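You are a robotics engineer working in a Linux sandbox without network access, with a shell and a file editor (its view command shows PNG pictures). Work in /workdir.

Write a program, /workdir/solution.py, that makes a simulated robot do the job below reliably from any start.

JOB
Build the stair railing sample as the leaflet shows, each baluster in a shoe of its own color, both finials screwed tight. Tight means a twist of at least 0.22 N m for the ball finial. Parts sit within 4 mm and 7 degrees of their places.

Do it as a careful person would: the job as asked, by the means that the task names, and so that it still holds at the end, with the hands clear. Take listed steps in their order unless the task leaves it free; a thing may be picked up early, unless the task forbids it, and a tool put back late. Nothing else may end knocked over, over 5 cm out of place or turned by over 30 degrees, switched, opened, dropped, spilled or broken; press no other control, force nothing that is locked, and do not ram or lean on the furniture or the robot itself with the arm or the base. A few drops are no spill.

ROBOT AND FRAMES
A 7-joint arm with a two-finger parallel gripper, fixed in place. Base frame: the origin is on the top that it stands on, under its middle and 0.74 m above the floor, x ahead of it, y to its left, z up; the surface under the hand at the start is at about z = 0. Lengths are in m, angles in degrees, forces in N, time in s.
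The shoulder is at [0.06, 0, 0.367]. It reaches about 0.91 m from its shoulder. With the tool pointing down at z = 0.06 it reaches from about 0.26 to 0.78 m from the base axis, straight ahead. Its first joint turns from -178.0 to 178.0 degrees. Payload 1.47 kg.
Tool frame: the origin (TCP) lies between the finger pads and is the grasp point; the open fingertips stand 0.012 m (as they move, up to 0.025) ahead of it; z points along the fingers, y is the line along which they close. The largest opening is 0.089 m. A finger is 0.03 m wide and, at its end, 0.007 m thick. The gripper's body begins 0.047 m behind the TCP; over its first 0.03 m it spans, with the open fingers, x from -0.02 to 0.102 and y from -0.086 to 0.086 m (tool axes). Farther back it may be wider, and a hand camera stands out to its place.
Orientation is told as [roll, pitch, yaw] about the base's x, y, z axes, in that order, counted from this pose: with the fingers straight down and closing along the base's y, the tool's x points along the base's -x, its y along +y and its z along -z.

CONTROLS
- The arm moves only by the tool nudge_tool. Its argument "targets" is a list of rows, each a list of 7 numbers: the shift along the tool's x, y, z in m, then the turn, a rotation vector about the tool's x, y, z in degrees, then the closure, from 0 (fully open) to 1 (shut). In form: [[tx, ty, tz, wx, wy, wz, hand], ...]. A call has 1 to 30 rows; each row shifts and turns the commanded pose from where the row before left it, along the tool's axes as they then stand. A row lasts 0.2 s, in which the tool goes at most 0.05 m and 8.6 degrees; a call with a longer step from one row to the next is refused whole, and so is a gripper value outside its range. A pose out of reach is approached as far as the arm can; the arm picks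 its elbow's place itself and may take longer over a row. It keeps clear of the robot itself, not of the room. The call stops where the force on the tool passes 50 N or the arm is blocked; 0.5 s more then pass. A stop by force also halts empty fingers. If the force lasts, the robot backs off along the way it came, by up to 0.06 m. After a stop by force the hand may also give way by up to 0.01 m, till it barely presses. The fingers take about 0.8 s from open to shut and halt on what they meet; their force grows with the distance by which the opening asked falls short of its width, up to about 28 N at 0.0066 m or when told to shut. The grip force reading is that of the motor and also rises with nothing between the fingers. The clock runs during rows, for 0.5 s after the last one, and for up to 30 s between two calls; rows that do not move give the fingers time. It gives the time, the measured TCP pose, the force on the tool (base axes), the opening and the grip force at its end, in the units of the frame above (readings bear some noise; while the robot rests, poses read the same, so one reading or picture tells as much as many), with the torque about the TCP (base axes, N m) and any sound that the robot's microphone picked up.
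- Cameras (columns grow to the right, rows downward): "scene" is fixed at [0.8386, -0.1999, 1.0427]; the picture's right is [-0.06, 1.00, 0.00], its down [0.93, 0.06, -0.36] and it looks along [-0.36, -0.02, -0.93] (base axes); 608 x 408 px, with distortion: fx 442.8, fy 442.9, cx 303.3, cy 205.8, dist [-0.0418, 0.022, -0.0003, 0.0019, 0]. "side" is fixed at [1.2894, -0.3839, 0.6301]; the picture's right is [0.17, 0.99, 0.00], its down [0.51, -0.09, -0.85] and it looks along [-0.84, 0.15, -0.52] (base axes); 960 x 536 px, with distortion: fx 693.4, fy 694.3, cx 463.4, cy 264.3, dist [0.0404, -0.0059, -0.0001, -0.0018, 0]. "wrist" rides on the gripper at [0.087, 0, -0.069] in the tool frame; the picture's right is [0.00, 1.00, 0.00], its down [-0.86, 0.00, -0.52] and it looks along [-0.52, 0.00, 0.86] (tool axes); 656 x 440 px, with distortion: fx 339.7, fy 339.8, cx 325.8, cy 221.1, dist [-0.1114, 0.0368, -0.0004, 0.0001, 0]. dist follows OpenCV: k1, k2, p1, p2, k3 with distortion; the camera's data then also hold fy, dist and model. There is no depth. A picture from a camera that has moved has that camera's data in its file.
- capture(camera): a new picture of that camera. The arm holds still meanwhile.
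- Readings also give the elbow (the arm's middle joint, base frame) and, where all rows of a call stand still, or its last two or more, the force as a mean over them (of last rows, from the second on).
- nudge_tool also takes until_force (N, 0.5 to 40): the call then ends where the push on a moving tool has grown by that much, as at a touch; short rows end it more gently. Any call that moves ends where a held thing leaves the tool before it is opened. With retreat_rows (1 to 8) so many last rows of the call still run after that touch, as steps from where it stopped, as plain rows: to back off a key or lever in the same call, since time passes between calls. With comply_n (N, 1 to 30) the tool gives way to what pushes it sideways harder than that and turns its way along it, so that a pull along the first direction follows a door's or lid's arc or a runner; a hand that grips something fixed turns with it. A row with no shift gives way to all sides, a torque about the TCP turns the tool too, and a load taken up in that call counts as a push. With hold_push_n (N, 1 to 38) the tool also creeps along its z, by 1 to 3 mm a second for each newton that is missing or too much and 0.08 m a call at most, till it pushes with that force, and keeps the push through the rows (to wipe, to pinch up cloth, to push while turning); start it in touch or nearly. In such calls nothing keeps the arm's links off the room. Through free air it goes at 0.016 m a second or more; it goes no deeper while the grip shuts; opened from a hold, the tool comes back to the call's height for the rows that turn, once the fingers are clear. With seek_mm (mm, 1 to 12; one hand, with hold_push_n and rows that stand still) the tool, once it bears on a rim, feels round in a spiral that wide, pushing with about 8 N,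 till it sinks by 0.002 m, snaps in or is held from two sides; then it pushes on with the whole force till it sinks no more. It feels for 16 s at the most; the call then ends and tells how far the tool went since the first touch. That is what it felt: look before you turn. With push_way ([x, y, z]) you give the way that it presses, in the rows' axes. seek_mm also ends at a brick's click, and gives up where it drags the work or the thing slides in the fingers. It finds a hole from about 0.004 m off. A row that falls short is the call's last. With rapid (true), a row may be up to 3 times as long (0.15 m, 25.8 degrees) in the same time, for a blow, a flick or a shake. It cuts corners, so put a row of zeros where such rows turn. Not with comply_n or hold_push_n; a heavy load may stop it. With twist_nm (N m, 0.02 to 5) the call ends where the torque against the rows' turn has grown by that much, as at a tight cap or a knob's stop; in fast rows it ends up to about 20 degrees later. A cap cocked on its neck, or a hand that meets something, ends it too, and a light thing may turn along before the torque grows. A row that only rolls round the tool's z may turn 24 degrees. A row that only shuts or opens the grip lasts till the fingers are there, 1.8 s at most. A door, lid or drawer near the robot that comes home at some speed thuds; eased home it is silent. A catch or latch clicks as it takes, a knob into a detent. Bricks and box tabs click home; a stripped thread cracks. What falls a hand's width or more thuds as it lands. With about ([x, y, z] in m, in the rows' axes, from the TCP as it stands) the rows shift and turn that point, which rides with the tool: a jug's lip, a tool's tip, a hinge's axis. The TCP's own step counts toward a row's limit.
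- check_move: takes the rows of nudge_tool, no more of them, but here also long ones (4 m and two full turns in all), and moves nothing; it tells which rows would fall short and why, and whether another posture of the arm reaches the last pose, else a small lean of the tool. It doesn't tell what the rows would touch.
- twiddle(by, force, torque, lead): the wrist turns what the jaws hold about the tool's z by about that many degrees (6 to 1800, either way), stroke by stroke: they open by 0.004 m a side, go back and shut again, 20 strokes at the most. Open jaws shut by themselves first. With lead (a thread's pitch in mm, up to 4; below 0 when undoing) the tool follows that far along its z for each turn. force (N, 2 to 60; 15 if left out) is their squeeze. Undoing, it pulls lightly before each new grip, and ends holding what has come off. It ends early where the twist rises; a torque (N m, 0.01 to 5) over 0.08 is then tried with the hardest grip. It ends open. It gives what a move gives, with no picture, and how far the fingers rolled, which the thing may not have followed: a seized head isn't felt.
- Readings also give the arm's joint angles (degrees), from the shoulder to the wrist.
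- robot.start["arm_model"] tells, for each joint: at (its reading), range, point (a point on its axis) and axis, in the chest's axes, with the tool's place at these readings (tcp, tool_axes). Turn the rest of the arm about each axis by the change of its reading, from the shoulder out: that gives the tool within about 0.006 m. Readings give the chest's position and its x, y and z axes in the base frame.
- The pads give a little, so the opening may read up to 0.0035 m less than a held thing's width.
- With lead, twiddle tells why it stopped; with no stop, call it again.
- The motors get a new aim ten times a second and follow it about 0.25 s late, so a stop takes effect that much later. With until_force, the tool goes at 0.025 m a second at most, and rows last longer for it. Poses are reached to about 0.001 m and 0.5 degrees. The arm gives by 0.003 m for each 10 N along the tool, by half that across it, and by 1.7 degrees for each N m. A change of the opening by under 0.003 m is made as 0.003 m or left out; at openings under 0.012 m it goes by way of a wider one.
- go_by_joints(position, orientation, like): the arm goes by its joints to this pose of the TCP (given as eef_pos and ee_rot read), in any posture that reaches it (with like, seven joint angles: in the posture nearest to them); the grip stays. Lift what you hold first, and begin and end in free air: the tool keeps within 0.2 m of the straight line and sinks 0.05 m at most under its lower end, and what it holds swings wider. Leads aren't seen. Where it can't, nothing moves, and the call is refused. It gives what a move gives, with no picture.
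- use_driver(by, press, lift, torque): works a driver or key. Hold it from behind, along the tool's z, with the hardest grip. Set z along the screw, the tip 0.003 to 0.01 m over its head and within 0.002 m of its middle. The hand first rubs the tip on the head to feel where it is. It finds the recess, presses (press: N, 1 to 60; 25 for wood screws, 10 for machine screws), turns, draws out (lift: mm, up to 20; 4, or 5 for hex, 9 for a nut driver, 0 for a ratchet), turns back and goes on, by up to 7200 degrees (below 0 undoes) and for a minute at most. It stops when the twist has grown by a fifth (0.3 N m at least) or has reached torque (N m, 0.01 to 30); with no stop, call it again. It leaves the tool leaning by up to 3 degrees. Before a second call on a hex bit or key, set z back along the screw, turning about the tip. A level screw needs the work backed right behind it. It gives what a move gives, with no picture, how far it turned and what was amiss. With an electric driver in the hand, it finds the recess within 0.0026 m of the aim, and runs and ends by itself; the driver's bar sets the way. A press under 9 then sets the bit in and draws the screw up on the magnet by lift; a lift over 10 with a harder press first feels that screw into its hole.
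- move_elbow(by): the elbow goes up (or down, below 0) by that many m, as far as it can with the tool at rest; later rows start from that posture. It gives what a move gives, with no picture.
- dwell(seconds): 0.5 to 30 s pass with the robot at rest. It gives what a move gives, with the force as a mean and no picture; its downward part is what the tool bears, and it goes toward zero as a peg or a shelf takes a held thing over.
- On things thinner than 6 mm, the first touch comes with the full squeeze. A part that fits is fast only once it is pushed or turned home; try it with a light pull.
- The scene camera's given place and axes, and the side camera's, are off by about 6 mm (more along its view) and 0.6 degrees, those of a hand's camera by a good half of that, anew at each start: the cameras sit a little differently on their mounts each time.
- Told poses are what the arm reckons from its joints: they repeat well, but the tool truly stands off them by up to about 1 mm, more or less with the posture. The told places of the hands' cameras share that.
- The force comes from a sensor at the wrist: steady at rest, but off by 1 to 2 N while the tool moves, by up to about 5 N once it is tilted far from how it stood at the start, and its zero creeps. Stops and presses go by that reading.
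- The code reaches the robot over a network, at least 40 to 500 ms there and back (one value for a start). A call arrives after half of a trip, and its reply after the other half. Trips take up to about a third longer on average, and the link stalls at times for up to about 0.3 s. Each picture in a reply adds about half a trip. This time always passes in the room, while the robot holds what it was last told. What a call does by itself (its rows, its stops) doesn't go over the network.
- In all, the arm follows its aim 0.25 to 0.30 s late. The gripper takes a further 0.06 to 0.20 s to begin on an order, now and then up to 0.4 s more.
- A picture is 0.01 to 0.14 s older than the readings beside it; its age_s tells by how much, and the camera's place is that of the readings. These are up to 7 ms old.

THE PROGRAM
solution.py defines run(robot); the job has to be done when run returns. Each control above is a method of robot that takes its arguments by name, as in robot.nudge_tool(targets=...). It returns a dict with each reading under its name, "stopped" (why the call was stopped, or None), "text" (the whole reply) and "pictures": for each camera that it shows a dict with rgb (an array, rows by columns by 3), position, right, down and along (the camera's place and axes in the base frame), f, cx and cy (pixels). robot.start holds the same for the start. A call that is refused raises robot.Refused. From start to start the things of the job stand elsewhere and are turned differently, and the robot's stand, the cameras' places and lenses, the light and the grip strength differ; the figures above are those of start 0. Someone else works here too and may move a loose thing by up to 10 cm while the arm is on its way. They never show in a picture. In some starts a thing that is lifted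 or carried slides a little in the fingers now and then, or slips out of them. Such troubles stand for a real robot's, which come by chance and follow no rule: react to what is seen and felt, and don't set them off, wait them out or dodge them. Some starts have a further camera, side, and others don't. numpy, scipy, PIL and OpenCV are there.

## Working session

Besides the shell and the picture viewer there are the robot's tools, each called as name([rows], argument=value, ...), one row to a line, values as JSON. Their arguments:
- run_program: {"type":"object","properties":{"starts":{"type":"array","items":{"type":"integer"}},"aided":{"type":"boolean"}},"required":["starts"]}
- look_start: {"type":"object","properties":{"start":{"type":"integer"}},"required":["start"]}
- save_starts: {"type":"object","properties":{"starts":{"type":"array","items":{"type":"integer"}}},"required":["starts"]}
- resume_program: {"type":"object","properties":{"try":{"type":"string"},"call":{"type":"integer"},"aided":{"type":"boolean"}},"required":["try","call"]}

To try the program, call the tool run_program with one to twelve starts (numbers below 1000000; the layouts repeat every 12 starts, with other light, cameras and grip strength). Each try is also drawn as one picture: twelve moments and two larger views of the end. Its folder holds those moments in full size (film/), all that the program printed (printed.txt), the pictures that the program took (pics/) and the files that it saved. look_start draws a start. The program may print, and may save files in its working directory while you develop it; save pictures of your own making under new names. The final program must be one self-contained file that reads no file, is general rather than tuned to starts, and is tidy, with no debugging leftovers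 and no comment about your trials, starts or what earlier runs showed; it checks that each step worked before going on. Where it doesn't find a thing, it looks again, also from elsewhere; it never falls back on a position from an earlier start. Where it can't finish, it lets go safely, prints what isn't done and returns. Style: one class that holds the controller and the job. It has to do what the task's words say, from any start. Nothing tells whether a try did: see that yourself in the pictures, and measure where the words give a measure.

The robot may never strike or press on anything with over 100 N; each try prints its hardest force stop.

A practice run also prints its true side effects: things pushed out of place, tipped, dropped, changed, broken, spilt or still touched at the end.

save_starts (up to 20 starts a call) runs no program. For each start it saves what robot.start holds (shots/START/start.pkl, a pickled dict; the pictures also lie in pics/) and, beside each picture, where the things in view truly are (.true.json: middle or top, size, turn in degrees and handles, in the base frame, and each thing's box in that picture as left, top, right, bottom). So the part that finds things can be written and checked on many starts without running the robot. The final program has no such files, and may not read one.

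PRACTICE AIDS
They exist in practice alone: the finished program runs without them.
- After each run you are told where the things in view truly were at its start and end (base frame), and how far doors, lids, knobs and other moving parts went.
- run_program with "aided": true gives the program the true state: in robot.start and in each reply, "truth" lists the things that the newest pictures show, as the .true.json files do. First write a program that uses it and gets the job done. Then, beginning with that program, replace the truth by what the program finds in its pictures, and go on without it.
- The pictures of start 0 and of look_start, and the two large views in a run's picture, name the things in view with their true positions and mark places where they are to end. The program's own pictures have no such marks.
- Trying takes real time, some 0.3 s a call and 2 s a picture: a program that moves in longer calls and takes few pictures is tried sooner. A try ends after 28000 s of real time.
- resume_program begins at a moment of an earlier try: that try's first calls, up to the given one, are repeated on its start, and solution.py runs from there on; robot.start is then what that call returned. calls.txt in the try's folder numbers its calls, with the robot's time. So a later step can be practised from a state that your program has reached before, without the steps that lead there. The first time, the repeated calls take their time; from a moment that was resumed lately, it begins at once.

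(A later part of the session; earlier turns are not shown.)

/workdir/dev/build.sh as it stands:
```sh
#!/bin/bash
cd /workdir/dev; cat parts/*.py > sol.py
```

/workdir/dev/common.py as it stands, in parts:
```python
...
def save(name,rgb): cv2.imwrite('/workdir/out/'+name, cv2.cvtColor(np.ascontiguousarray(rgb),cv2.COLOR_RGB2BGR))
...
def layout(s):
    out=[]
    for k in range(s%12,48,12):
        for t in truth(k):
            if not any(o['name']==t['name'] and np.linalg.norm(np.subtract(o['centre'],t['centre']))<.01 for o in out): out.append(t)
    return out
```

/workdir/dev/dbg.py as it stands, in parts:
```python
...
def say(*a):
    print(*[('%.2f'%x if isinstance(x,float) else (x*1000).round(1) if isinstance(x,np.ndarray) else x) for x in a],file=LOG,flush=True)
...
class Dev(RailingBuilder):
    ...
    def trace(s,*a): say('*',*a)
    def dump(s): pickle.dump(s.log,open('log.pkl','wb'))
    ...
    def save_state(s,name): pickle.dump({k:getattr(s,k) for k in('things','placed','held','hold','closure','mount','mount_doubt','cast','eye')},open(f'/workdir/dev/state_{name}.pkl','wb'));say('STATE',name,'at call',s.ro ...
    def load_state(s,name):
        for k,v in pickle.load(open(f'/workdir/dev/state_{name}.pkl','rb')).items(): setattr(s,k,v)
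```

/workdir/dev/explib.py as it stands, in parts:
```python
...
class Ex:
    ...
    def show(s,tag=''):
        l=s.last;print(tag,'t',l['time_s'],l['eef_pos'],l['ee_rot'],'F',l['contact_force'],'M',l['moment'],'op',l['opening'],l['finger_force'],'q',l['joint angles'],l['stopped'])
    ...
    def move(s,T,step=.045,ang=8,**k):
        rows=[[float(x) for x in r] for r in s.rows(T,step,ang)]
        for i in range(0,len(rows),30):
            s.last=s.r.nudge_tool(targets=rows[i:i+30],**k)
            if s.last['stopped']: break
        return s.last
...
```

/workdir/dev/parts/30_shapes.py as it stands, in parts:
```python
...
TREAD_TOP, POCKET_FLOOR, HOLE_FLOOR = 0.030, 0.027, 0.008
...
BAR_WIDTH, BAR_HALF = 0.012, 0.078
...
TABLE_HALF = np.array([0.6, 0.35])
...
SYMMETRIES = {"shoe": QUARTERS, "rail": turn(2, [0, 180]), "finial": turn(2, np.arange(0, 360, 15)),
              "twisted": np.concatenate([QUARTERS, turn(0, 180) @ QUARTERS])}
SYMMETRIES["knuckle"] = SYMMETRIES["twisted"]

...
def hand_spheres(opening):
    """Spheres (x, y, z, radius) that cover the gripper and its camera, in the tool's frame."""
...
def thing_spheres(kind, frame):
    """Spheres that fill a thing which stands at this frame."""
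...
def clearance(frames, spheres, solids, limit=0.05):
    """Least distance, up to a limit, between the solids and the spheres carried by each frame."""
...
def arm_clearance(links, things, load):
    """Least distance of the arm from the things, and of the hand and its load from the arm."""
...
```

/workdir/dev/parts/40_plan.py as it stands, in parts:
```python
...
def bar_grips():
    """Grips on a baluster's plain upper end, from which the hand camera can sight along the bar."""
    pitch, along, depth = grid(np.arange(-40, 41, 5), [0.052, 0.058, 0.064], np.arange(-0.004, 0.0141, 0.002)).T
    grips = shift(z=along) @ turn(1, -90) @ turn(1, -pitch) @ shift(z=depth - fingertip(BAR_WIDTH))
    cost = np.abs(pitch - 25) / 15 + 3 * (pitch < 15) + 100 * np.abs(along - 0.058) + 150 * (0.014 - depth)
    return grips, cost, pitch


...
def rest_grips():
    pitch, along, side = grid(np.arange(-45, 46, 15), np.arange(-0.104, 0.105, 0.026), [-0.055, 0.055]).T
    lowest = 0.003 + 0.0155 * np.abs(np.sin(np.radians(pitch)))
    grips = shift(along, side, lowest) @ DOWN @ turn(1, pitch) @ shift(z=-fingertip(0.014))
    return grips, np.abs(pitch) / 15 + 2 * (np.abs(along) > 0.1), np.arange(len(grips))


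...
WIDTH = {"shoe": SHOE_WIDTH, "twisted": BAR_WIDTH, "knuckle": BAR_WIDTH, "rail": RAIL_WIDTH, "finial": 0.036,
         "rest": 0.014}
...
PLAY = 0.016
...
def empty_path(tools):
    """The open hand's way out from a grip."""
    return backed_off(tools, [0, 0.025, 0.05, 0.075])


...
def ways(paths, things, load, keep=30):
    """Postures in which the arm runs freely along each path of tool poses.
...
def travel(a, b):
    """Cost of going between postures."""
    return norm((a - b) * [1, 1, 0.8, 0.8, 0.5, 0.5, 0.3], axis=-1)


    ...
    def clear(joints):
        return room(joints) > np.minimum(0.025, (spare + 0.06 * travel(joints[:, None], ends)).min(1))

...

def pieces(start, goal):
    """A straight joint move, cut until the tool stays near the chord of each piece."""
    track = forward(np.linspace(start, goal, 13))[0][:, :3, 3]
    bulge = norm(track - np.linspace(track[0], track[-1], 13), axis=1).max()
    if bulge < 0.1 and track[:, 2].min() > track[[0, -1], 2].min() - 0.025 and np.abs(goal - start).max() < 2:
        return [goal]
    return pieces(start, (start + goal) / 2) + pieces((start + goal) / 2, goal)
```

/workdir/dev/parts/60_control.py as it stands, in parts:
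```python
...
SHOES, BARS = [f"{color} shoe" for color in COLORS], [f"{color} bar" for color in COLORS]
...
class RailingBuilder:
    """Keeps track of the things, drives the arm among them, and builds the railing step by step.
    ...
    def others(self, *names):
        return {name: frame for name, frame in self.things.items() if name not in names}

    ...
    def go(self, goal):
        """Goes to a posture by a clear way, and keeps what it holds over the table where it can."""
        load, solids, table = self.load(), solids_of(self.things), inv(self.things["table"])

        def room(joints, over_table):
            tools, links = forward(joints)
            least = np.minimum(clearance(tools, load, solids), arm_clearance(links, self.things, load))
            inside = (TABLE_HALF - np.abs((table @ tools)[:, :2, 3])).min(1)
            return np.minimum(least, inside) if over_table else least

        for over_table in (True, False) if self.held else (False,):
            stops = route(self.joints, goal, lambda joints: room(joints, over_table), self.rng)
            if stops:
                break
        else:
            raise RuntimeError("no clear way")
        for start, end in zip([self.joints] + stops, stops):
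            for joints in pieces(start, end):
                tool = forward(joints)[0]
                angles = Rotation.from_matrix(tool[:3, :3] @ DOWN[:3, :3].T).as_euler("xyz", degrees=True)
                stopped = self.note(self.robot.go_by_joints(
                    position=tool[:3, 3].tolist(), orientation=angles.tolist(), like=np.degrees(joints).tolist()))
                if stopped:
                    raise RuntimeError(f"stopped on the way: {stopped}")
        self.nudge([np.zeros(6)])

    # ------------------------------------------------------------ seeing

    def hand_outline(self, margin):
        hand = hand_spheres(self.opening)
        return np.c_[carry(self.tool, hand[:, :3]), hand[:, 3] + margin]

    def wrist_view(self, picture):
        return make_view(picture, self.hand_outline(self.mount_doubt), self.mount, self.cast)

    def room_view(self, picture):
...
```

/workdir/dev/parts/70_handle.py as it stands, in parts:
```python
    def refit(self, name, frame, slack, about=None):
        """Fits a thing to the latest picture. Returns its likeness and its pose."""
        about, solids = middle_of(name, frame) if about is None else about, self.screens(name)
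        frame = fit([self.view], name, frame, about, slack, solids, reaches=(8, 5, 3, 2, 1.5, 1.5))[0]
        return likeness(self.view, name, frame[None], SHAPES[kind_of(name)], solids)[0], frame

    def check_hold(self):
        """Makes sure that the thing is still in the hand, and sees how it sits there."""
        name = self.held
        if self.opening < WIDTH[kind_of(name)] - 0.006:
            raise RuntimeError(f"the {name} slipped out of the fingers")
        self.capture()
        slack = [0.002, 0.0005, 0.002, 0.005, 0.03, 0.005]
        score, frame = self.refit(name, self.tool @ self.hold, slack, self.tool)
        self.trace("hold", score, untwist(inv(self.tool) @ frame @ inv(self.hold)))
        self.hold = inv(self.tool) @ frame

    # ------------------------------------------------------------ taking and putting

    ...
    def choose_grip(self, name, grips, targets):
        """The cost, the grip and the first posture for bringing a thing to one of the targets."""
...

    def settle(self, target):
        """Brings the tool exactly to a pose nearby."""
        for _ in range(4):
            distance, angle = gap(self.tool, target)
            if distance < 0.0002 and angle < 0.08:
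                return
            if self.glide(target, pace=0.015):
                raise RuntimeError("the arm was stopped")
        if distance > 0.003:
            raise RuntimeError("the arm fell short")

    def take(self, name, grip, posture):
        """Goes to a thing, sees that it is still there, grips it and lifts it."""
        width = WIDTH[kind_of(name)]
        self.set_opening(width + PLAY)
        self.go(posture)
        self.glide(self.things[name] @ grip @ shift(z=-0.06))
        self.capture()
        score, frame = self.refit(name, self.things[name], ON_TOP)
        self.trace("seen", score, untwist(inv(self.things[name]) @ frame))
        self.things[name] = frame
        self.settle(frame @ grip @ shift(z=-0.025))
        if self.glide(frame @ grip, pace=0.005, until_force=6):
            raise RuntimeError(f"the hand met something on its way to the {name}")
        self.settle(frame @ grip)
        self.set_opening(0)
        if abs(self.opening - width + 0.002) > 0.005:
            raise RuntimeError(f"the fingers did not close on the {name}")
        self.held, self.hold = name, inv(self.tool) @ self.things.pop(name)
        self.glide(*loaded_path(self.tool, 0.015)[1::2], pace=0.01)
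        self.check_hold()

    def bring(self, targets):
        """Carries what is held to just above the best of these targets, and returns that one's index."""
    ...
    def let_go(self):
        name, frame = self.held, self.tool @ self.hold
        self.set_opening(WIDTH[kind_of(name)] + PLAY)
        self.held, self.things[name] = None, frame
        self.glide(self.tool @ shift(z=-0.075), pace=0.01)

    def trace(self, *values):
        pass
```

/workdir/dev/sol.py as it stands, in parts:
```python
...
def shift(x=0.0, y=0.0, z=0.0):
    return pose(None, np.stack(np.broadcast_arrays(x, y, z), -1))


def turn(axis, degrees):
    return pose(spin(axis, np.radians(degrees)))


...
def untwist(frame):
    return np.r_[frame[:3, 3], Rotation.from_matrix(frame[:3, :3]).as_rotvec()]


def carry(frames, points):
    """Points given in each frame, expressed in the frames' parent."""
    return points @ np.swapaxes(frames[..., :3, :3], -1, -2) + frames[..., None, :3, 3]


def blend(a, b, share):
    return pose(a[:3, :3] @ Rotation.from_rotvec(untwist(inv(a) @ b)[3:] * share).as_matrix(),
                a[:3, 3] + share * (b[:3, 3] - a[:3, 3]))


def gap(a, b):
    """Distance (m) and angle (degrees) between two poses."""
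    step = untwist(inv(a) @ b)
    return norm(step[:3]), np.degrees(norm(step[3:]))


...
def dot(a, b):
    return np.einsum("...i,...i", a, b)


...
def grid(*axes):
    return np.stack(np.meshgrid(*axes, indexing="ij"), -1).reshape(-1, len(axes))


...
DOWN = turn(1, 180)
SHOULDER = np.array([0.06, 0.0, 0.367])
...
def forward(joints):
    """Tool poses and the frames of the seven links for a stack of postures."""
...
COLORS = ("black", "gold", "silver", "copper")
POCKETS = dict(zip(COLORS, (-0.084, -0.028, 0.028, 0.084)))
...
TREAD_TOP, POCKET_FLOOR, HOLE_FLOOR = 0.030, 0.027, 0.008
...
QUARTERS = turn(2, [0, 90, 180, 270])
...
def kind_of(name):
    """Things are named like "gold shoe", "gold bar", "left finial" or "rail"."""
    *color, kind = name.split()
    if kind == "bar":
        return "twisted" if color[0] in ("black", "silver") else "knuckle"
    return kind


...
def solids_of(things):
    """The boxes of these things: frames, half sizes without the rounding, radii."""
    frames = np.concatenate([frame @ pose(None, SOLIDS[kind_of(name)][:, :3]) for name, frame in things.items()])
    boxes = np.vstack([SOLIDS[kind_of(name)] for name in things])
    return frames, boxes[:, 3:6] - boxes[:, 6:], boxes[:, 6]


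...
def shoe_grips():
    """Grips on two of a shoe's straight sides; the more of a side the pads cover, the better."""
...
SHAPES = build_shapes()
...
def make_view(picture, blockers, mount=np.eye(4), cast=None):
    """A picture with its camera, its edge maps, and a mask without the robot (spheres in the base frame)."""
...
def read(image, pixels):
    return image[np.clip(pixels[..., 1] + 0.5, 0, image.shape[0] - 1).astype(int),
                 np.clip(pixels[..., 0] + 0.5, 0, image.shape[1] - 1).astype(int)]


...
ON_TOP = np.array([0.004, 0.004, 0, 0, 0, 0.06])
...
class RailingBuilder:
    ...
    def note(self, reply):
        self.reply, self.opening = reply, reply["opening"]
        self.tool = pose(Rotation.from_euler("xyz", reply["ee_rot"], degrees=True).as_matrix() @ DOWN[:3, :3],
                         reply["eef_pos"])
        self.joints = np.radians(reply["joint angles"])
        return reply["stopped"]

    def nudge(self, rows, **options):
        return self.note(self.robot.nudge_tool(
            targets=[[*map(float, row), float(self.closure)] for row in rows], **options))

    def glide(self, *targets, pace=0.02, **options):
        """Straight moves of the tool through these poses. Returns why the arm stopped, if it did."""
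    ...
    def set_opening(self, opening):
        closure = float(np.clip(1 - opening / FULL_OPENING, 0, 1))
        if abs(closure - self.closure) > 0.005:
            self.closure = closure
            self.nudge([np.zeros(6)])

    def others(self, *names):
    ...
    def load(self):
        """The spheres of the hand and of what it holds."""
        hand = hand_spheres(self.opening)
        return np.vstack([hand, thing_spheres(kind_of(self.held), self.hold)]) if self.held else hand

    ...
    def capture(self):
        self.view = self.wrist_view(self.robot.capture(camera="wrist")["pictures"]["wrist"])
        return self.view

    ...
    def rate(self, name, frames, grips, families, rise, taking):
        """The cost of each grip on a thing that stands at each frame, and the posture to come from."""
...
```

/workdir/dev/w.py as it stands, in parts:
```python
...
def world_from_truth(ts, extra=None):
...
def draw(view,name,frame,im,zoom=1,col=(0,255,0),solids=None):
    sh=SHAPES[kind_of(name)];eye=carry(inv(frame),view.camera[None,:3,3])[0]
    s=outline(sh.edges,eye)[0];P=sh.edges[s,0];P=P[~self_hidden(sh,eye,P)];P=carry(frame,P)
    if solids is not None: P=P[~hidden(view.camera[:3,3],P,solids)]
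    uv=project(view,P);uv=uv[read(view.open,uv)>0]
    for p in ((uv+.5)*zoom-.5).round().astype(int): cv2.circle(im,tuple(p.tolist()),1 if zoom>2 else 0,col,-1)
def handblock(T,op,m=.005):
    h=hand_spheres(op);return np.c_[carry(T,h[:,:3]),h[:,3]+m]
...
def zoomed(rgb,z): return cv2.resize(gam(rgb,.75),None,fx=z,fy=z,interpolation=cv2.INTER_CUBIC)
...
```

```bash
cd /workdir/dev; cat > show.py <<'E'
from w import *
import sys
# show.py run idx[:crop] ...
run=sys.argv[1];L=pickle.load(open(f'../runs/{run}/log.pkl','rb'));ims=[]
for a in sys.argv[2:]:
    k,*c=a.split(':');l=L[int(k)];v=make_view(l['p'],handblock(l['tool'],l['opening'],.002),l['mount'],l['cast'])
    x,y,w=map(int,c[0].split(',')) if c else (0,0,656);z=720/w;im=zoomed(l['p']['rgb'],z)
    th=dict(l['things'])
    if l['held']: th[l['held']]=l['tool']@l['hold']
    if len(c)<2:
        for n,F in th.items():
            if kind_of(n) in SHAPES and n not in('table','leaflet'): draw(v,n,F,im,z,(255,0,255) if n==l['held'] else (0,255,0),solids_of({m:G for m,G in th.items() if m not in(n,'table')}))
    im=im[int(y*z):,int(x*z):][:482,:720];ims.append(np.pad(im,((0,482-im.shape[0]),(0,720-im.shape[1]),(0,0))))
if len(ims)%2 and len(ims)>1: ims.append(ims[0]*0)
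save('a.png',np.vstack([np.hstack(ims[i:i+2]) for i in range(0,len(ims),2)]))
E
python3 show.py 012_start2 2:200,200,260 2:200,200,260:raw 3 1
```

```text
(no output)
```

View /workdir/out/a.png

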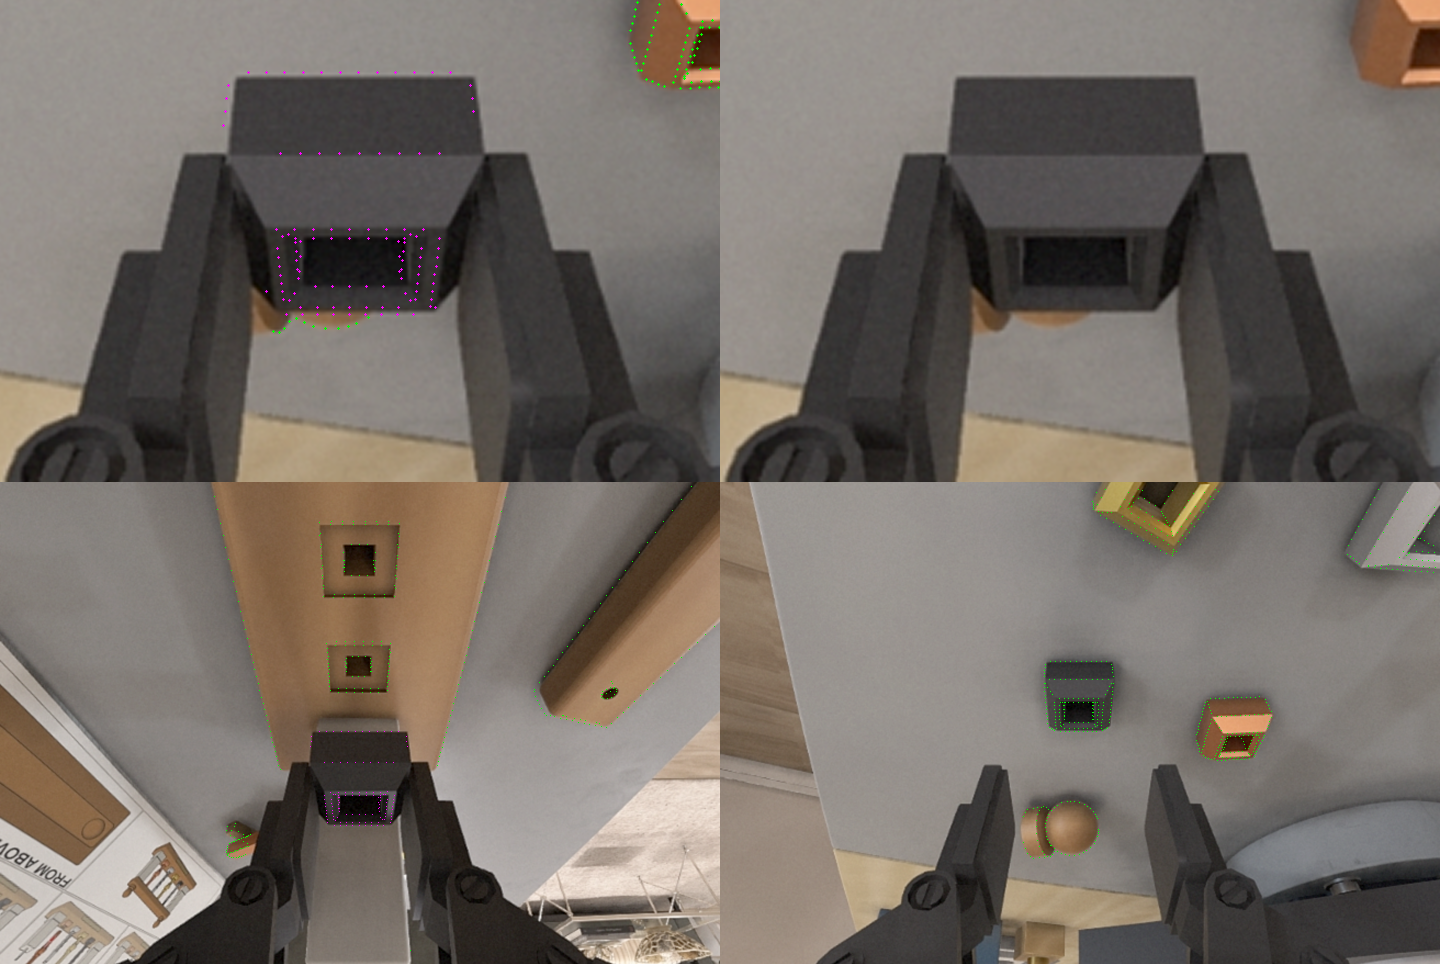

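```bash
cd /workdir/dev; python3 - <<'E'
p='parts/70_handle.py';s=open(p).read()
a=s.index('    def settle');b=s.index('    def take')
s=s[:a]+'''    def settle(self, target):
        """Brings the tool to a pose nearby, as exactly as the arm can."""
        for share in (1, 0.7, 0.6):
            distance, angle = gap(self.tool, target)
            if (distance > 0.0005 or angle > 0.3) and self.glide(blend(self.tool, target, share), pace=0.015):
                raise RuntimeError("the arm was stopped")
        if gap(self.tool, target)[0] > 0.003:
            raise RuntimeError("the arm fell short")

'''+s[b:]
s=s.replace('''        self.settle(frame @ grip)
        self.set_opening(0)''','''        self.nudge([np.zeros(6)])
        self.set_opening(0)''')
s=s.replace('''        self.held, self.hold = name, inv(self.tool) @ self.things.pop(name)
''','''        self.capture()
        hold = inv(self.tool) @ self.refit(name, self.things.pop(name), ON_TOP / 2)[1]
        self.trace("gripped", untwist(hold @ grip))
        self.held, self.hold = name, hold
''')
s=s.replace("slack = [0.002, 0.0005, 0.002, 0.005, 0.03, 0.005]\n        score, frame = self.refit(name, self.tool @ self.hold, slack, self.tool)","slack = [0.002, 0.0005, 0.002, 0.005, 0.03, 0.005]\n        score, frame = self.refit(name, self.tool @ self.hold, slack, self.tool)")
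s=s.replace("        self.hold = inv(self.tool) @ frame\n\n    # ---","\n    # ---")
open(p,'w').write(s)
E
sh build.sh
cat > ../solution.py <<'E'
import sys;sys.path.insert(0,'/workdir/dev')
from dbg import *
def tr(b,key):
    return [(t['centre'],t['yaw'],t.get('tilt')) for t in b.robot.truth or [] if all(k in t['name'] for k in key.split())]
def run(robot):
    b=Dev(robot);b.load_state('a')
    try:
        for c,off in zip(COLORS,([0,0],[.0015,0],[0,0],[.001,-.0015])):
            n=c+' shoe';loc=shift(POCKETS[c],0,POCKET_FLOOR)@QUARTERS
            _,g,q=b.choose_grip(n,shoe_grips(),b.things['tread']@loc);b.take(n,g,q)
            k=b.bring(b.things['tread']@loc);b.check_hold();T0=b.things['tread']
            sc,T=b.refit('tread',T0,[.003,.003,.001,.003,.003,.02]);say('tread',sc,untwist(inv(T0)@T))
            goal=T@shift(*off)@loc[k]@inv(b.hold)
            b.settle(shift(z=.006)@goal);b.glide(shift(z=-.003)@goal,pace=.002,until_force=4)
            e=lambda:untwist(inv(T@loc[0])@b.tool@b.hold@inv(QUARTERS[k]))
            say('short',e());b.nudge([np.zeros(6)]);say('short',e())
            if e()[2]>.001:
                b.nudge([np.zeros(6)]*2,hold_push_n=8,seek_mm=3,push_way=(-b.tool[2,:3]).tolist());say('short',e())
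            b.let_go();b.capture();sc,F=b.refit(n,b.things[n],[.002,.002,.002,.05,.05,.05]);say('after',sc,untwist(inv(T@loc[0])@F@inv(QUARTERS[k])),tr(b,n))
            b.things[n]=T0@loc[k]
        b.save_state('b')
    except Exception as e: print(repr(e))
    finally: b.dump()
E
```

```text
(no output)
```

resume_program(try="011_start2", call=15, aided=true)

```text
start 2: the program ran to its end; ended at 187 s after 108 calls; force stops 0; side effects: shoe is still touched; picture: runs/013_start2/film.png
truly, at the start (base frame, m): black baluster shoe middle [0.299, 0.154, 0.01], turned -21.0 degrees; black twisted baluster middle [0.671, -0.425, 0.018], turned 175.0 degrees; gold baluster shoe middle [0.373, 0.099, 0.01], turned -49.0 degrees; gold knuckle baluster middle [0.723, -0.429, 0.018], turned 175.0 degrees; silver baluster shoe middle [0.334, 0.017, 0.01], turned -114.0 degrees; silver twisted baluster middle [0.775, -0.433, 0.018], turned 175.0 degrees; copper baluster shoe middle [0.249, 0.087, 0.01], turned 72.0 degrees; copper knuckle baluster middle [0.62, -0.421, 0.018], turned 175.0 degrees; oak handrail middle [0.551, -0.017, 0.014], turned -57.0 degrees; ball finial middle [0.198, 0.203, 0.018], turned 89.0 degrees; ball finial middle [0.236, -0.116, 0.018], turned 75.0 degrees; stair tread middle [0.457, -0.174, 0.098], turned 137.0 degrees
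truly, at the end (base frame, m): black baluster shoe middle [0.519, -0.231, 0.037], turned 137.0 degrees; black twisted baluster middle [0.671, -0.425, 0.018], turned 175.0 degrees; gold baluster shoe middle [0.477, -0.193, 0.037], turned -43.0 degrees; gold knuckle baluster middle [0.723, -0.429, 0.018], turned 175.0 degrees; silver baluster shoe middle [0.436, -0.155, 0.037], turned 137.0 degrees; silver twisted baluster middle [0.775, -0.433, 0.018], turned 175.0 degrees; copper baluster shoe middle [0.264, 0.083, 0.083], turned 72.0 degrees; copper knuckle baluster middle [0.62, -0.421, 0.018], turned 175.0 degrees; oak handrail middle [0.551, -0.017, 0.014], turned -57.0 degrees; ball finial middle [0.198, 0.203, 0.018], turned 89.0 degrees; ball finial middle [0.236, -0.116, 0.018], turned 75.0 degrees; stair tread middle [0.457, -0.174, 0.098], turned 137.0 degrees
Refused('it found no way there; nothing moved')
```

```bash
cd /workdir; grep -E "REFUSED|TEXT|\*|^[a-zA-Z]|until|seek" runs/013_start2/log.txt | cut -c1-330
```

```text
* grip black shoe 11.25 -16.00 3.18 3.78
* seen 1.25 [ 0.3 -0.4  0.   0.   0.  -2.3]
  #11 nud t49 p[0.2984, 0.1532, 0.0338] r[-0.2, -16.3, 159.2] F[-0.3, 0.3, 0.1] M[-0.04, -0.05, 0.01] op0.0461 {'until_force': 6} 
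* gripped [ 0.6  0.3 -0.2  1.4  7.  -1. ]
* hold 1.01 [-1.7 -0.2  1.9  0.7 -9.8 -0.5]
     TEXT POSTURE OFF [ 0. -3. -0.  0.  4. -2. -3.]
     TEXT POSTURE OFF [ 1. -4. -2.  0.  1.  3.  1.]
     TEXT POSTURE OFF [ 1. -3. -3.  0.  2.  3.  0.]
* hold 1.02 [-1.5 -0.   2.1  0.3 -5.1  0.1]
* hold 0.89 [-0.9 -0.3  1.4  0.2  8.1  0.6]
tread 0.55 [ 0.3  0.2 -0.   0.  -1.3  0.6]
  #29 nud t82 p[0.5197, -0.2313, 0.061] r[0.0, -16.3, -42.8] F[-0.4, 0.0, 0.6] M[0.01, -0.01, 0.01] op0.0300 {'until_force': 4} stopped in row 5: the force on the tool changed by as much as was asked; the commanded pose now lies on the row's line, as far along as the tool got
     TEXT stopped in row 5: the force on the tool changed by as much as was asked; the commanded pose now lies on the row's line, as far along as the tool got
short [-0.1 -0.4  0.1  1.6 -0.4 -0.5]
short [-0.3 -0.4  0.1  1.6 -0.4 -0.5]
after 1.30 [-1.  -0.1 -0.1 -2.8 10.4 -3.8] [([0.519, -0.231, 0.037], 137.0, 0)]
* grip gold shoe 9.67 0.00 2.33 3.32
     TEXT POSTURE OFF [ 1. -3. -2. -0.  2.  3.  1.]
     TEXT POSTURE OFF [ 1. -4. -1. -0.  2.  4. -1.]
* seen 1.68 [-0.1 -0.4  0.   0.   0.   0.6]
  #42 nud t99 p[0.3733, 0.0986, 0.0309] r[0.1, -0.3, 41.3] F[-0.2, 0.0, 0.3] M[0.0, -0.03, 0.0] op0.0461 {'until_force': 6} 
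* gripped [ 0.7  0.5 -0.7  1.7  5.2 -1.3]
* hold 1.43 [ -1.6   0.1   1.7  -0.1 -19.1   0.1]
     TEXT POSTURE OFF [ 0. -0.  0. -0.  4.  0. -3.]
     TEXT POSTURE OFF [ 3. -3. -3.  0.  5. -3. -3.]
* hold 1.43 [ -1.6  -0.2   1.5  -0.  -21.2   0.2]
* hold 1.40 [ -1.3  -0.1   1.4   0.  -16.5   0. ]
tread 0.73 [-0.4  0.9  0.3 -4.4  2.8 -3.7]
  #60 nud t122 p[0.4767, -0.1933, 0.0585] r[-0.3, -0.7, 46.7] F[0.2, 0.0, 0.6] M[0.03, -0.02, 0.01] op0.0300 {'until_force': 4} stopped in row 5: the force on the tool changed by as much as was asked; the commanded pose now lies on the row's line, as far along as the tool got
     TEXT stopped in row 5: the force on the tool changed by as much as was asked; the commanded pose now lies on the row's line, as far along as the tool got
short [ 1.   0.5 -0.1 -2.5  4.2 -4.3]
short [ 1.   0.6 -0.1 -0.8  4.2 -4.3]
after 1.51 [ 0.6 -0.4 -0.1 -4.2  7.9 -8.1] [([0.477, -0.193, 0.037], -43.0, 0)]
* grip silver shoe 9.92 0.00 2.33 3.93
     TEXT POSTURE OFF [-0. -0. -1.  0. -4.  0.  4.]
     TEXT POSTURE OFF [ 0. -5. -1. -0.  2.  4. -1.]
     TEXT POSTURE OFF [ 0. -4. -1. -0.  2.  4. -1.]
* seen 1.19 [-0.  -0.8  0.   0.   0.  -2.2]
  #73 nud t141 p[0.3335, 0.0168, 0.032] r[0.2, 0.1, -24.2] F[-0.2, 0.0, 0.3] M[0.01, -0.02, 0.0] op0.0461 {'until_force': 6} 
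* gripped [ 1.   0.4 -0.  -3.5 -1.7  2.9]
* hold 1.26 [ -1.1  -0.2   0.9   0.6 -17.4  -0.4]
* hold 0.93 [ -1.   -0.4   0.9   1.1 -18.7  -0.8]
* hold 0.86 [ -1.2  -0.3   0.9   0.9 -17.   -1. ]
tread 0.61 [-0.4  0.2 -0.2  2.9 -0.4  0.2]
  #89 nud t162 p[0.4367, -0.1557, 0.0589] r[-0.2, -0.3, -132.5] F[-0.7, 0.0, 0.6] M[0.03, -0.06, 0.0] op0.0300 {'until_force': 4} stopped in row 5: the force on the tool changed by as much as was asked; the commanded pose now lies on the row's line, as far along as the tool got
     TEXT stopped in row 5: the force on the tool changed by as much as was asked; the commanded pose now lies on the row's line, as far along as the tool got
short [-0.7 -0.1  0.2  4.   0.4  1.6]
short [-0.7 -0.1  0.2  4.   0.4 -0.1]
after 1.04 [ 0.9  0.1  0.1  4.2 -5.5  2. ] [([0.436, -0.155, 0.037], 137.0, 0)]
* grip copper shoe 11.36 -16.00 3.18 3.93
* seen 1.49 [ 0.1  0.2  0.   0.   0.  -3.9]
  #101 nud t182 p[0.2496, 0.0874, 0.0343] r[0.0, -16.1, 161.9] F[-0.4, 0.1, 0.1] M[0.0, -0.07, 0.0] op0.0461 {'until_force': 6} 
* gripped [0.3 0.2 0.1 0.1 0.  0.5]
* hold 1.30 [-2.2  0.2  1.9 -0.2  1.7 -0.3]
  #107 go_by_joints REFUSED it found no way there; nothing moved {'position': [0.485, 0.02, 0.098], 'orientation': [-22.504, 8.634, 139.984], 'like': [-31.438, 23.968, 39.914, 138.465, 100.468, -4.522, -60.025]} from [-35.8, 34.0, 58.5, 140.1, 149.0, -38.2, -113.5]
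```

```bash
cd /workdir/dev; tail -4 ../runs/013_start2/calls.txt; cat > ../solution.py <<'E'
import sys;sys.path.insert(0,'/workdir/dev')
from dbg import *
def run(robot):
    b=Dev(robot)
    q0=b.joints.copy();q1=np.radians([-31.438, 23.968, 39.914, 138.465, 100.468, -4.522, -60.025])
    print(np.degrees(q0),forward(np.linspace(q0,q1,5))[0][:,:3,3])
    def go(q,like=True):
        tool=forward(q)[0];ang=Rotation.from_matrix(tool[:3,:3]@DOWN[:3,:3].T).as_euler('xyz',degrees=True)
        try: b.note(robot.go_by_joints(position=tool[:3,3].tolist(),orientation=ang.tolist(),**({'like':np.degrees(q).tolist()} if like else {})));print('ok',np.degrees(q).round(),np.degrees(b.joints).round());return True
        except robot.Refused as e: print('refused',np.degrees(q).round(),e)
    print(robot.check_move(targets=[[*map(float,untwist(inv(b.tool)@forward(q1)[0])*[1,1,1,57.3,57.3,57.3]),1.]])['text'][:400])
    for f in (1,.9,.75,.5,.25,.1):
        if go(q0+f*(q1-q0)): break
    for f in (1.3,1.15,1.05,1): go(q0+f*(q1-q0))
    go(q1,False)
E
```

```text
119 183.7 s nudge_tool
120 183.8 s capture
121 186.4 s nudge_tool
122 186.6 s capture
```

resume_program(try="013_start2", call=121)

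```text
start 2: the program ran to its end; ended at 195 s after 10 calls; force stops 0; side effects: shoe is still touched; picture: runs/014_start2/film.png
truly, at the start (base frame, m): black baluster shoe middle [0.299, 0.154, 0.01], turned -21.0 degrees; black twisted baluster middle [0.671, -0.425, 0.018], turned 175.0 degrees; gold baluster shoe middle [0.373, 0.099, 0.01], turned -49.0 degrees; gold knuckle baluster middle [0.723, -0.429, 0.018], turned 175.0 degrees; silver baluster shoe middle [0.334, 0.017, 0.01], turned -114.0 degrees; silver twisted baluster middle [0.775, -0.433, 0.018], turned 175.0 degrees; copper baluster shoe middle [0.249, 0.087, 0.01], turned 72.0 degrees; copper knuckle baluster middle [0.62, -0.421, 0.018], turned 175.0 degrees; oak handrail middle [0.551, -0.017, 0.014], turned -57.0 degrees; ball finial middle [0.198, 0.203, 0.018], turned 89.0 degrees; ball finial middle [0.236, -0.116, 0.018], turned 75.0 degrees; stair tread middle [0.457, -0.174, 0.098], turned 137.0 degrees
truly, at the end (base frame, m): black baluster shoe middle [0.519, -0.231, 0.037], turned 137.0 degrees; black twisted baluster middle [0.671, -0.425, 0.018], turned 175.0 degrees; gold baluster shoe middle [0.477, -0.193, 0.037], turned -43.0 degrees; gold knuckle baluster middle [0.723, -0.429, 0.018], turned 175.0 degrees; silver baluster shoe middle [0.436, -0.155, 0.037], turned 137.0 degrees; silver twisted baluster middle [0.775, -0.433, 0.018], turned 175.0 degrees; copper baluster shoe middle [0.498, 0.021, 0.077], turned 54.0 degrees; copper knuckle baluster middle [0.62, -0.421, 0.018], turned 175.0 degrees; oak handrail middle [0.551, -0.017, 0.014], turned -57.0 degrees; ball finial middle [0.198, 0.203, 0.018], turned 89.0 degrees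; ball finial middle [0.236, -0.116, 0.018], turned 75.0 degrees; stair tread middle [0.457, -0.174, 0.098], turned 137.0 degrees
[ -35.8   34.    58.5  140.1  149.   -38.2 -113.5] [[0.2648 0.0828 0.1072]
 [0.3279 0.0583 0.0864]
 [0.3885 0.0391 0.08  ]
 [0.4421 0.0263 0.0851]
 [0.4849 0.0199 0.0976]]
every row is in reach
refused [-31.  24.  40. 138. 100.  -5. -60.] it found no way there; nothing moved
refused [-32.  25.  42. 139. 105.  -8. -65.] it found no way there; nothing moved
ok [-33.  26.  45. 139. 113. -13. -73.] [-33.  27.  45. 138. 114. -14. -75.]
ok [-30.  21.  34. 138.  86.   6. -44.] [-29.  21.  33. 138.  86.   6. -44.]
ok [-31.  22.  37. 138.  93.   1. -52.] [-28.  22.  34. 138.  94.   2. -52.]
ok [-31.  23.  39. 138.  98.  -3. -57.] [-30.  23.  38. 138.  98.  -2. -57.]
ok [-31.  24.  40. 138. 100.  -5. -60.] [-30.  23.  38. 139.  97.  -3. -56.]
ok [-31.  24.  40. 138. 100.  -5. -60.] [  3.  18.   5. 141.  98.   7. -51.]
```

```bash
cd /workdir/dev; python3 - <<'E'
p='parts/40_plan.py';s=open(p).read()
s=s[:s.index('\n\ndef pieces')]+'''

def near_chord(start, goal):
    """Whether the tool stays near the straight line in a straight joint move."""
    track = forward(np.linspace(start, goal, 13))[0][:, :3, 3]
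    bulge = norm(track - np.linspace(track[0], track[-1], 13), axis=1).max()
    return bulge < 0.1 and track[:, 2].min() > track[[0, -1], 2].min() - 0.025 and np.abs(goal - start).max() < 2
'''
open(p,'w').write(s)
p='parts/30_shapes.py';s=open(p).read()
s=s.replace('SYMMETRIES["knuckle"] = SYMMETRIES["twisted"]','SYMMETRIES["knuckle"], SYMMETRIES["rest"] = SYMMETRIES["twisted"], SYMMETRIES["rail"]')
open(p,'w').write(s)
p='parts/60_control.py';s=open(p).read()
a=s.index('        for start, end in zip([self.joints]');b=s.index('    # ------------------------------------------------------------ seeing')
s=s[:a]+'''        for start, end in zip([self.joints] + stops, stops):
            if self.swing(start, end):
                raise RuntimeError("the arm was stopped on its way")
        self.nudge([np.zeros(6)])

    def swing(self, start, end):
        """A straight joint move, in halves where it is too curved for one call. Returns why it stopped."""
        tool, middle = forward(end)[0], (start + end) / 2
        if near_chord(start, end):
            angles = Rotation.from_matrix(tool[:3, :3] @ DOWN[:3, :3].T).as_euler("xyz", degrees=True)
            try:
                return self.note(self.robot.go_by_joints(
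                    position=tool[:3, 3].tolist(), orientation=angles.tolist(), like=np.degrees(end).tolist()))
            except self.robot.Refused:
                if np.abs(end - start).max() < 0.25:
                    return self.glide(forward(middle)[0], tool)
        return self.swing(start, middle) or self.swing(middle, end)

'''+s[b:]
s=s.replace('''        def room(joints, over_table):
            tools, links = forward(joints)
            least = np.minimum(clearance(tools, load, solids), arm_clearance(links, self.things, load))
''','''        def room(joints, over_table):
            tools, links = forward(joints)
            least = np.minimum(clearance(tools, load, solids), arm_clearance(links, self.things, load))
            least = np.minimum(least, 0.45 * (tools[:, 2, :3] @ load[:, :3].T + tools[:, 2, 3:] - load[:, 3]).min(1))
''')
open(p,'w').write(s)
p='parts/70_handle.py';s=open(p).read()
s=s.replace('''    def trace(self''','''    def plan_slide(self, name, riders, frames, grips):
        """The cost, the grip and the first posture for dragging a thing through these frames."""
        grips, costs, _ = grips
        hand, start = hand_spheres(WIDTH[kind_of(name)] + PLAY), self.things[name]
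        grips = (SYMMETRIES[kind_of(name)][:, None] @ grips).reshape(-1, 4, 4)
        paths = np.concatenate([empty_path(frames[-1] @ grips)[:, :0:-1], frames[::-1] @ grips[:, None],
                                empty_path(start @ grips)[:, 1:]], 1)
        room = np.minimum(clearance(paths, hand, solids_of(self.others(name, *riders))).min(1), clearance(
            empty_path(start @ grips), hand, solids_of({other: self.things[other] for other in ["table", *riders]})).min(1))
        free = np.flatnonzero(room > 0.0015)
        index, joints, strain = ways(paths[free], self.things, hand, 12)
        if not len(index):
            return np.inf, None, None
        total = np.resize(costs, len(grips))[free[index]] + strain + 0.5 * travel(joints, self.joints)
        best = np.argmin(total)
        return total[best], grips[free[index[best]]], joints[best]

    def slides(self, name, riders, moves):
        """For each of these moves (x, y, degrees) that meets nothing on the table: the frames on its way."""
        start, steps = self.things[name], moves[:, None] * np.linspace(0, 1, 7)[:, None]
        frames = start @ shift(steps[..., 0], steps[..., 1]) @ turn(2, steps[..., 2])
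        spheres = np.vstack([thing_spheres(kind_of(other), inv(start) @ self.things[other]) for other in [name, *riders]])
        room = clearance(frames, spheres, solids_of(self.others("table", name, *riders)))
        inside = (TABLE_HALF - np.abs(carry(inv(self.things["table"]) @ frames[:, -1], spheres[:, :3])[..., :2])).min((1, 2))
        return frames[(room.min(1) > np.minimum(room[:, 0] - 0.002, 0.012)) & (inside > 0.02)]

    def draw_rest_near(self, bars, wanted):
        """Slides the rest with the bars on it so that the wanted ones come within easy reach."""
        steps = np.arange(-0.15, 0.151, 0.03)
        moves = grid(steps, steps, np.arange(-90, 91, 15))
        paths, start = self.slides("rest", bars, moves), self.things["rest"]
        wrists = np.vstack([carry(self.things[bar], np.array([[0, 0, -0.16], [0, 0, 0.16]])) for bar in wanted])
        reach = norm((carry(paths[:, -1] @ inv(start), wrists) - SHOULDER)[..., :2], axis=-1)
        reach = reach.reshape(len(paths), -1, 2).min(2).max(1)
        effort = np.array([np.dot(gap(start, path[-1]), [0.4, 0.0005]) for path in paths])
        for k in np.argsort(np.maximum(reach, 0.65) + effort)[:40]:
            cost, grip, posture = self.plan_slide("rest", bars, paths[k], rest_grips())
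            self.trace("slide", untwist(inv(start) @ paths[k, -1]), reach[k], cost)
            if cost < 16:
                return paths[k], grip, posture
        raise RuntimeError("the rest cannot be drawn near")

    def trace(self''')
open(p,'w').write(s)
E
sh build.sh
cat > p3.py <<'E'
from w import *
import types,time,sys
from multiprocessing import Pool
def one(s):
    b=RailingBuilder(types.SimpleNamespace(start=load(s)));W=world_from_truth(layout(s),1);W['first finial'],W['second finial']=W.pop('left finial'),W.pop('right finial');b.things=W
    o=[];T=W['tread'];t=time.time();tr=[]
    b.trace=lambda *a:tr.append(a)
    for c in COLORS: W[c+' shoe']=T@shift(POCKETS[c],0,POCKET_FLOOR)
    left=list(BARS)
    for c in COLORS:
        P=T@shift(POCKETS[c],0,HOLE_FLOOR+BAR_HALF);r=b.choose_grip(c+' bar',bar_grips(),P@QUARTERS)
        if r[0]>14:
            tr.clear()
            try: path,g,q=b.draw_rest_near(left,left)
            except RuntimeError as e: o.append(str(e)+str(len(tr)));break
            o.append('[%.1f slide#%d %s reach %.2f cost %.1f g %s]'%(r[0],len(tr),(tr[-1][1][[0,1,5]]*[1e3,1e3,57.3]).round(),*tr[-1][2:],(g[:2,3]*1e3).round()))
            M=path[-1]@inv(path[0])
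            for n in left+['rest']: W[n]=M@W[n]
            r=b.choose_grip(c+' bar',bar_grips(),P@QUARTERS)
        o.append('%s %.1f'%(c,r[0]));W[c+' bar']=P;left.pop(0)
    return '%d (%.0fs) '%(s,time.time()-t)+' | '.join(o)
for r in Pool(2).imap(one,range(12)): print(r,flush=True)
E
OMP_NUM_THREADS=1 timeout 500 python3 p3.py
```

```text
0 (3s) [15.9 slide#1 [-0.  0. 60.] reach 0.64 cost 4.8 g [ 52. -55.]] | black 16.7 | gold 10.4 | silver 9.7 | [inf slide#1 [ 0.  0. -0.] reach 0.57 cost 4.3 g [ 52. -55.]] | copper inf
1 (3s) [inf slide#1 [ 0. -0. 60.] reach 0.64 cost 4.4 g [ 52. -55.]] | black inf | [inf slide#1 [0. 0. 0.] reach 0.64 cost 3.9 g [ 52. -55.]] | gold inf | silver 10.9 | copper 10.4
2 (2s) black 11.5 | [inf slide#1 [ 0.  0. 45.] reach 0.65 cost 5.1 g [ 52. -55.]] | gold 17.6 | silver 11.3 | copper 10.1
3 (3s) black 13.3 | [inf slide#1 [  0.  -0. -45.] reach 0.63 cost 6.0 g [52. 55.]] | gold 11.6 | silver 10.1 | [inf slide#1 [-0.  0.  0.] reach 0.60 cost 5.9 g [52. 55.]] | copper inf
4 (4s) [17.9 slide#1 [  0.  -0. -45.] reach 0.64 cost 4.6 g [52. 55.]] | black 11.0 | gold 9.1 | [inf slide#1 [0. 0. 0.] reach 0.64 cost 4.6 g [52. 55.]] | silver inf | [15.2 slide#1 [ 0.  0. -0.] reach 0.59 cost 4.6 g [52. 55.]] | copper 15.2
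5 (3s) black 10.5 | [inf slide#1 [ 0.  0. 45.] reach 0.65 cost 3.7 g [ 52. -55.]] | gold 10.4 | silver 9.6 | [inf slide#1 [ 0.  0. -0.] reach 0.56 cost 3.5 g [ 52. -55.]] | copper inf
6 (4s) [22.6 slide#1 [  0.   0. -45.] reach 0.65 cost 4.0 g [52. 55.]] | black 11.0 | [15.8 slide#1 [ 0.  0. -0.] reach 0.65 cost 3.8 g [52. 55.]] | gold 15.8 | [inf slide#1 [ 0.  0. -0.] reach 0.65 cost 3.8 g [52. 55.]] | silver inf | copper 13.6
7 (3s) black 12.7 | [inf slide#1 [ 0.  0. 60.] reach 0.63 cost 4.8 g [ 52. -55.]] | gold 11.0 | silver 10.1 | [inf slide#1 [-0.  0. -0.] reach 0.58 cost 4.7 g [ 52. -55.]] | copper inf
8 (3s) black 11.5 | [inf slide#1 [ -0.  30. -45.] reach 0.63 cost 4.1 g [52. 55.]] | gold 10.3 | silver 10.1 | [inf slide#1 [0. 0. 0.] reach 0.55 cost 3.8 g [52. 55.]] | copper inf
9 (3s) black 11.8 | [inf slide#1 [  0. -30. -45.] reach 0.64 cost 3.3 g [52. 55.]] | gold 13.9 | [18.0 slide#1 [0. 0. 0.] reach 0.64 cost 3.1 g [52. 55.]] | silver 18.0 | copper 9.4
10 (2s) black 9.4 | gold 10.3 | silver 10.7 | copper 9.8
11 (3s) black 11.3 | gold 10.6 | [inf slide#1 [ -0.  -0. -15.] reach 0.66 cost 3.9 g [52. 55.]] | silver 11.2 | [inf slide#1 [-0.  0. -0.] reach 0.57 cost 3.9 g [52. 55.]] | copper inf
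```

```bash
cd /workdir/dev; cat > p4.py <<'E'
from w import *
import types,time,sys
from multiprocessing import Pool
def one(s):
    b=RailingBuilder(types.SimpleNamespace(start=load(s)));W=world_from_truth(layout(s),1);W['first finial'],W['second finial']=W.pop('left finial'),W.pop('right finial');b.things=W
    o=[];T=W['tread']
    for c in COLORS: W[c+' shoe']=T@shift(POCKETS[c],0,POCKET_FLOOR)
    G,C,F=bar_grips();k=np.argsort(C);G,C,F=G[k],C[k],F[k]
    for c in COLORS:
        P=T@shift(POCKETS[c],0,HOLE_FLOOR+BAR_HALF);r=b.rate(c+' bar',P@QUARTERS,G,F,.05,False)[0]
        o.append(c[:2]+' '+' '.join('q%d:'%q+','.join('%d'%min(r[q,F==p].min(),99) if np.isfinite(r[q,F==p].min()) else '-' for p in (0,10,20,30,40)) for q in range(4) if np.isfinite(r[q]).any()));W[c+' bar']=P
    return '%d '%s+' | '.join(o)
for r in Pool(2).imap(one,range(12)): print(r,flush=True)
E
OMP_NUM_THREADS=1 timeout 500 python3 p4.py
```

```text
0 bl q0:-,-,-,6,3 q1:-,-,-,-,4 q3:4,3,3,3,3 | go q0:-,-,-,-,5 q1:-,-,-,5,3 q3:3,3,2,2,2 | si q1:4,3,3,3,3 q3:2,2,2,2,2 | co q1:5,4,3,3,3 q3:2,2,2,2,2
1 bl q0:-,-,-,4,4 q1:-,-,-,-,3 q3:-,-,5,4,4 | go q0:-,-,-,-,4 q1:5,4,4,3,3 q3:6,4,4,3,3 | si q1:6,5,4,3,3 q3:4,4,3,3,3 | co q1:-,6,4,3,4 q3:4,3,3,3,3
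2 bl q0:-,-,-,4,4 q1:-,-,-,-,3 q3:-,8,4,3,3 | go q0:-,-,-,-,4 q1:-,-,-,-,3 q3:5,4,3,3,3 | si q1:6,6,4,3,3 q3:4,3,3,3,2 | co q1:-,6,4,3,3 q3:3,3,3,3,3
3 bl q0:-,-,-,4,4 q1:-,-,-,-,3 q3:-,-,5,4,4 | go q0:-,-,-,-,4 q1:-,-,-,7,3 q3:6,4,3,3,3 | si q1:5,4,4,3,3 q3:4,3,3,3,3 | co q1:-,5,4,3,3 q3:3,3,3,3,3
4 bl q0:-,-,-,5,4 q1:-,-,-,-,3 q3:5,4,3,3,3 | go q0:-,-,-,-,4 q1:-,-,-,-,3 q3:3,3,3,3,2 | si q1:6,5,4,3,3 q3:3,3,3,2,2 | co q1:-,5,4,3,3 q3:3,3,3,3,3
5 bl q0:-,-,-,5,3 q1:-,-,-,-,5 q3:4,3,3,3,3 | go q0:-,-,-,-,5 q1:-,-,-,-,5 q3:3,3,3,2,2 | si q1:-,-,-,-,6 q3:3,3,3,2,2 | co q1:-,-,-,-,3 q3:3,3,3,3,3
6 bl q0:-,-,-,5,5 q1:-,-,-,-,4 q3:-,4,3,3,3 | go q0:-,-,-,-,4 q1:-,-,-,8,3 q3:4,3,3,2,2 | si q1:-,5,4,3,3 q3:3,3,2,2,2 | co q1:-,7,4,4,4 q3:3,3,2,2,2
7 bl q0:-,-,-,5,3 q1:-,-,-,-,3 q3:4,4,3,3,3 | go q0:-,-,-,-,5 q1:-,-,-,4,3 q3:3,3,3,3,3 | si q1:5,4,3,3,3 q3:3,3,3,3,3 | co q1:5,4,3,3,3 q3:3,3,3,3,3
8 bl q0:-,-,-,4,6 q1:-,-,-,-,3 q3:7,5,4,4,3 | go q0:-,-,-,-,7 q1:-,-,-,4,3 q3:4,4,3,3,3 | si q1:5,5,3,3,3 q3:3,3,3,3,3 | co q1:-,5,4,4,3 q3:3,3,3,3,3
9 bl q0:-,-,-,7,4 q1:-,-,-,-,3 q3:4,3,3,3,2 | go q0:-,-,-,-,6 q1:-,-,-,5,2 q3:3,3,3,2,2 | si q1:-,5,4,4,3 q3:3,3,3,2,2 | co q1:-,6,5,3,3 q3:3,3,3,3,3
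10 bl q0:-,-,-,6,7 q1:-,-,-,-,7 q3:3,3,3,3,3 | go q0:-,-,-,-,6 q3:3,3,3,3,3 | si q3:3,3,3,3,3 | co q3:3,3,3,3,3
11 bl q0:-,-,-,5,5 q1:-,-,-,-,3 q3:-,-,5,4,3 | go q0:-,-,-,-,4 q1:-,-,-,7,2 q3:-,4,3,3,3 | si q1:-,4,4,3,2 q3:4,3,3,3,3 | co q1:-,-,5,3,3 q3:4,3,3,3,3
```

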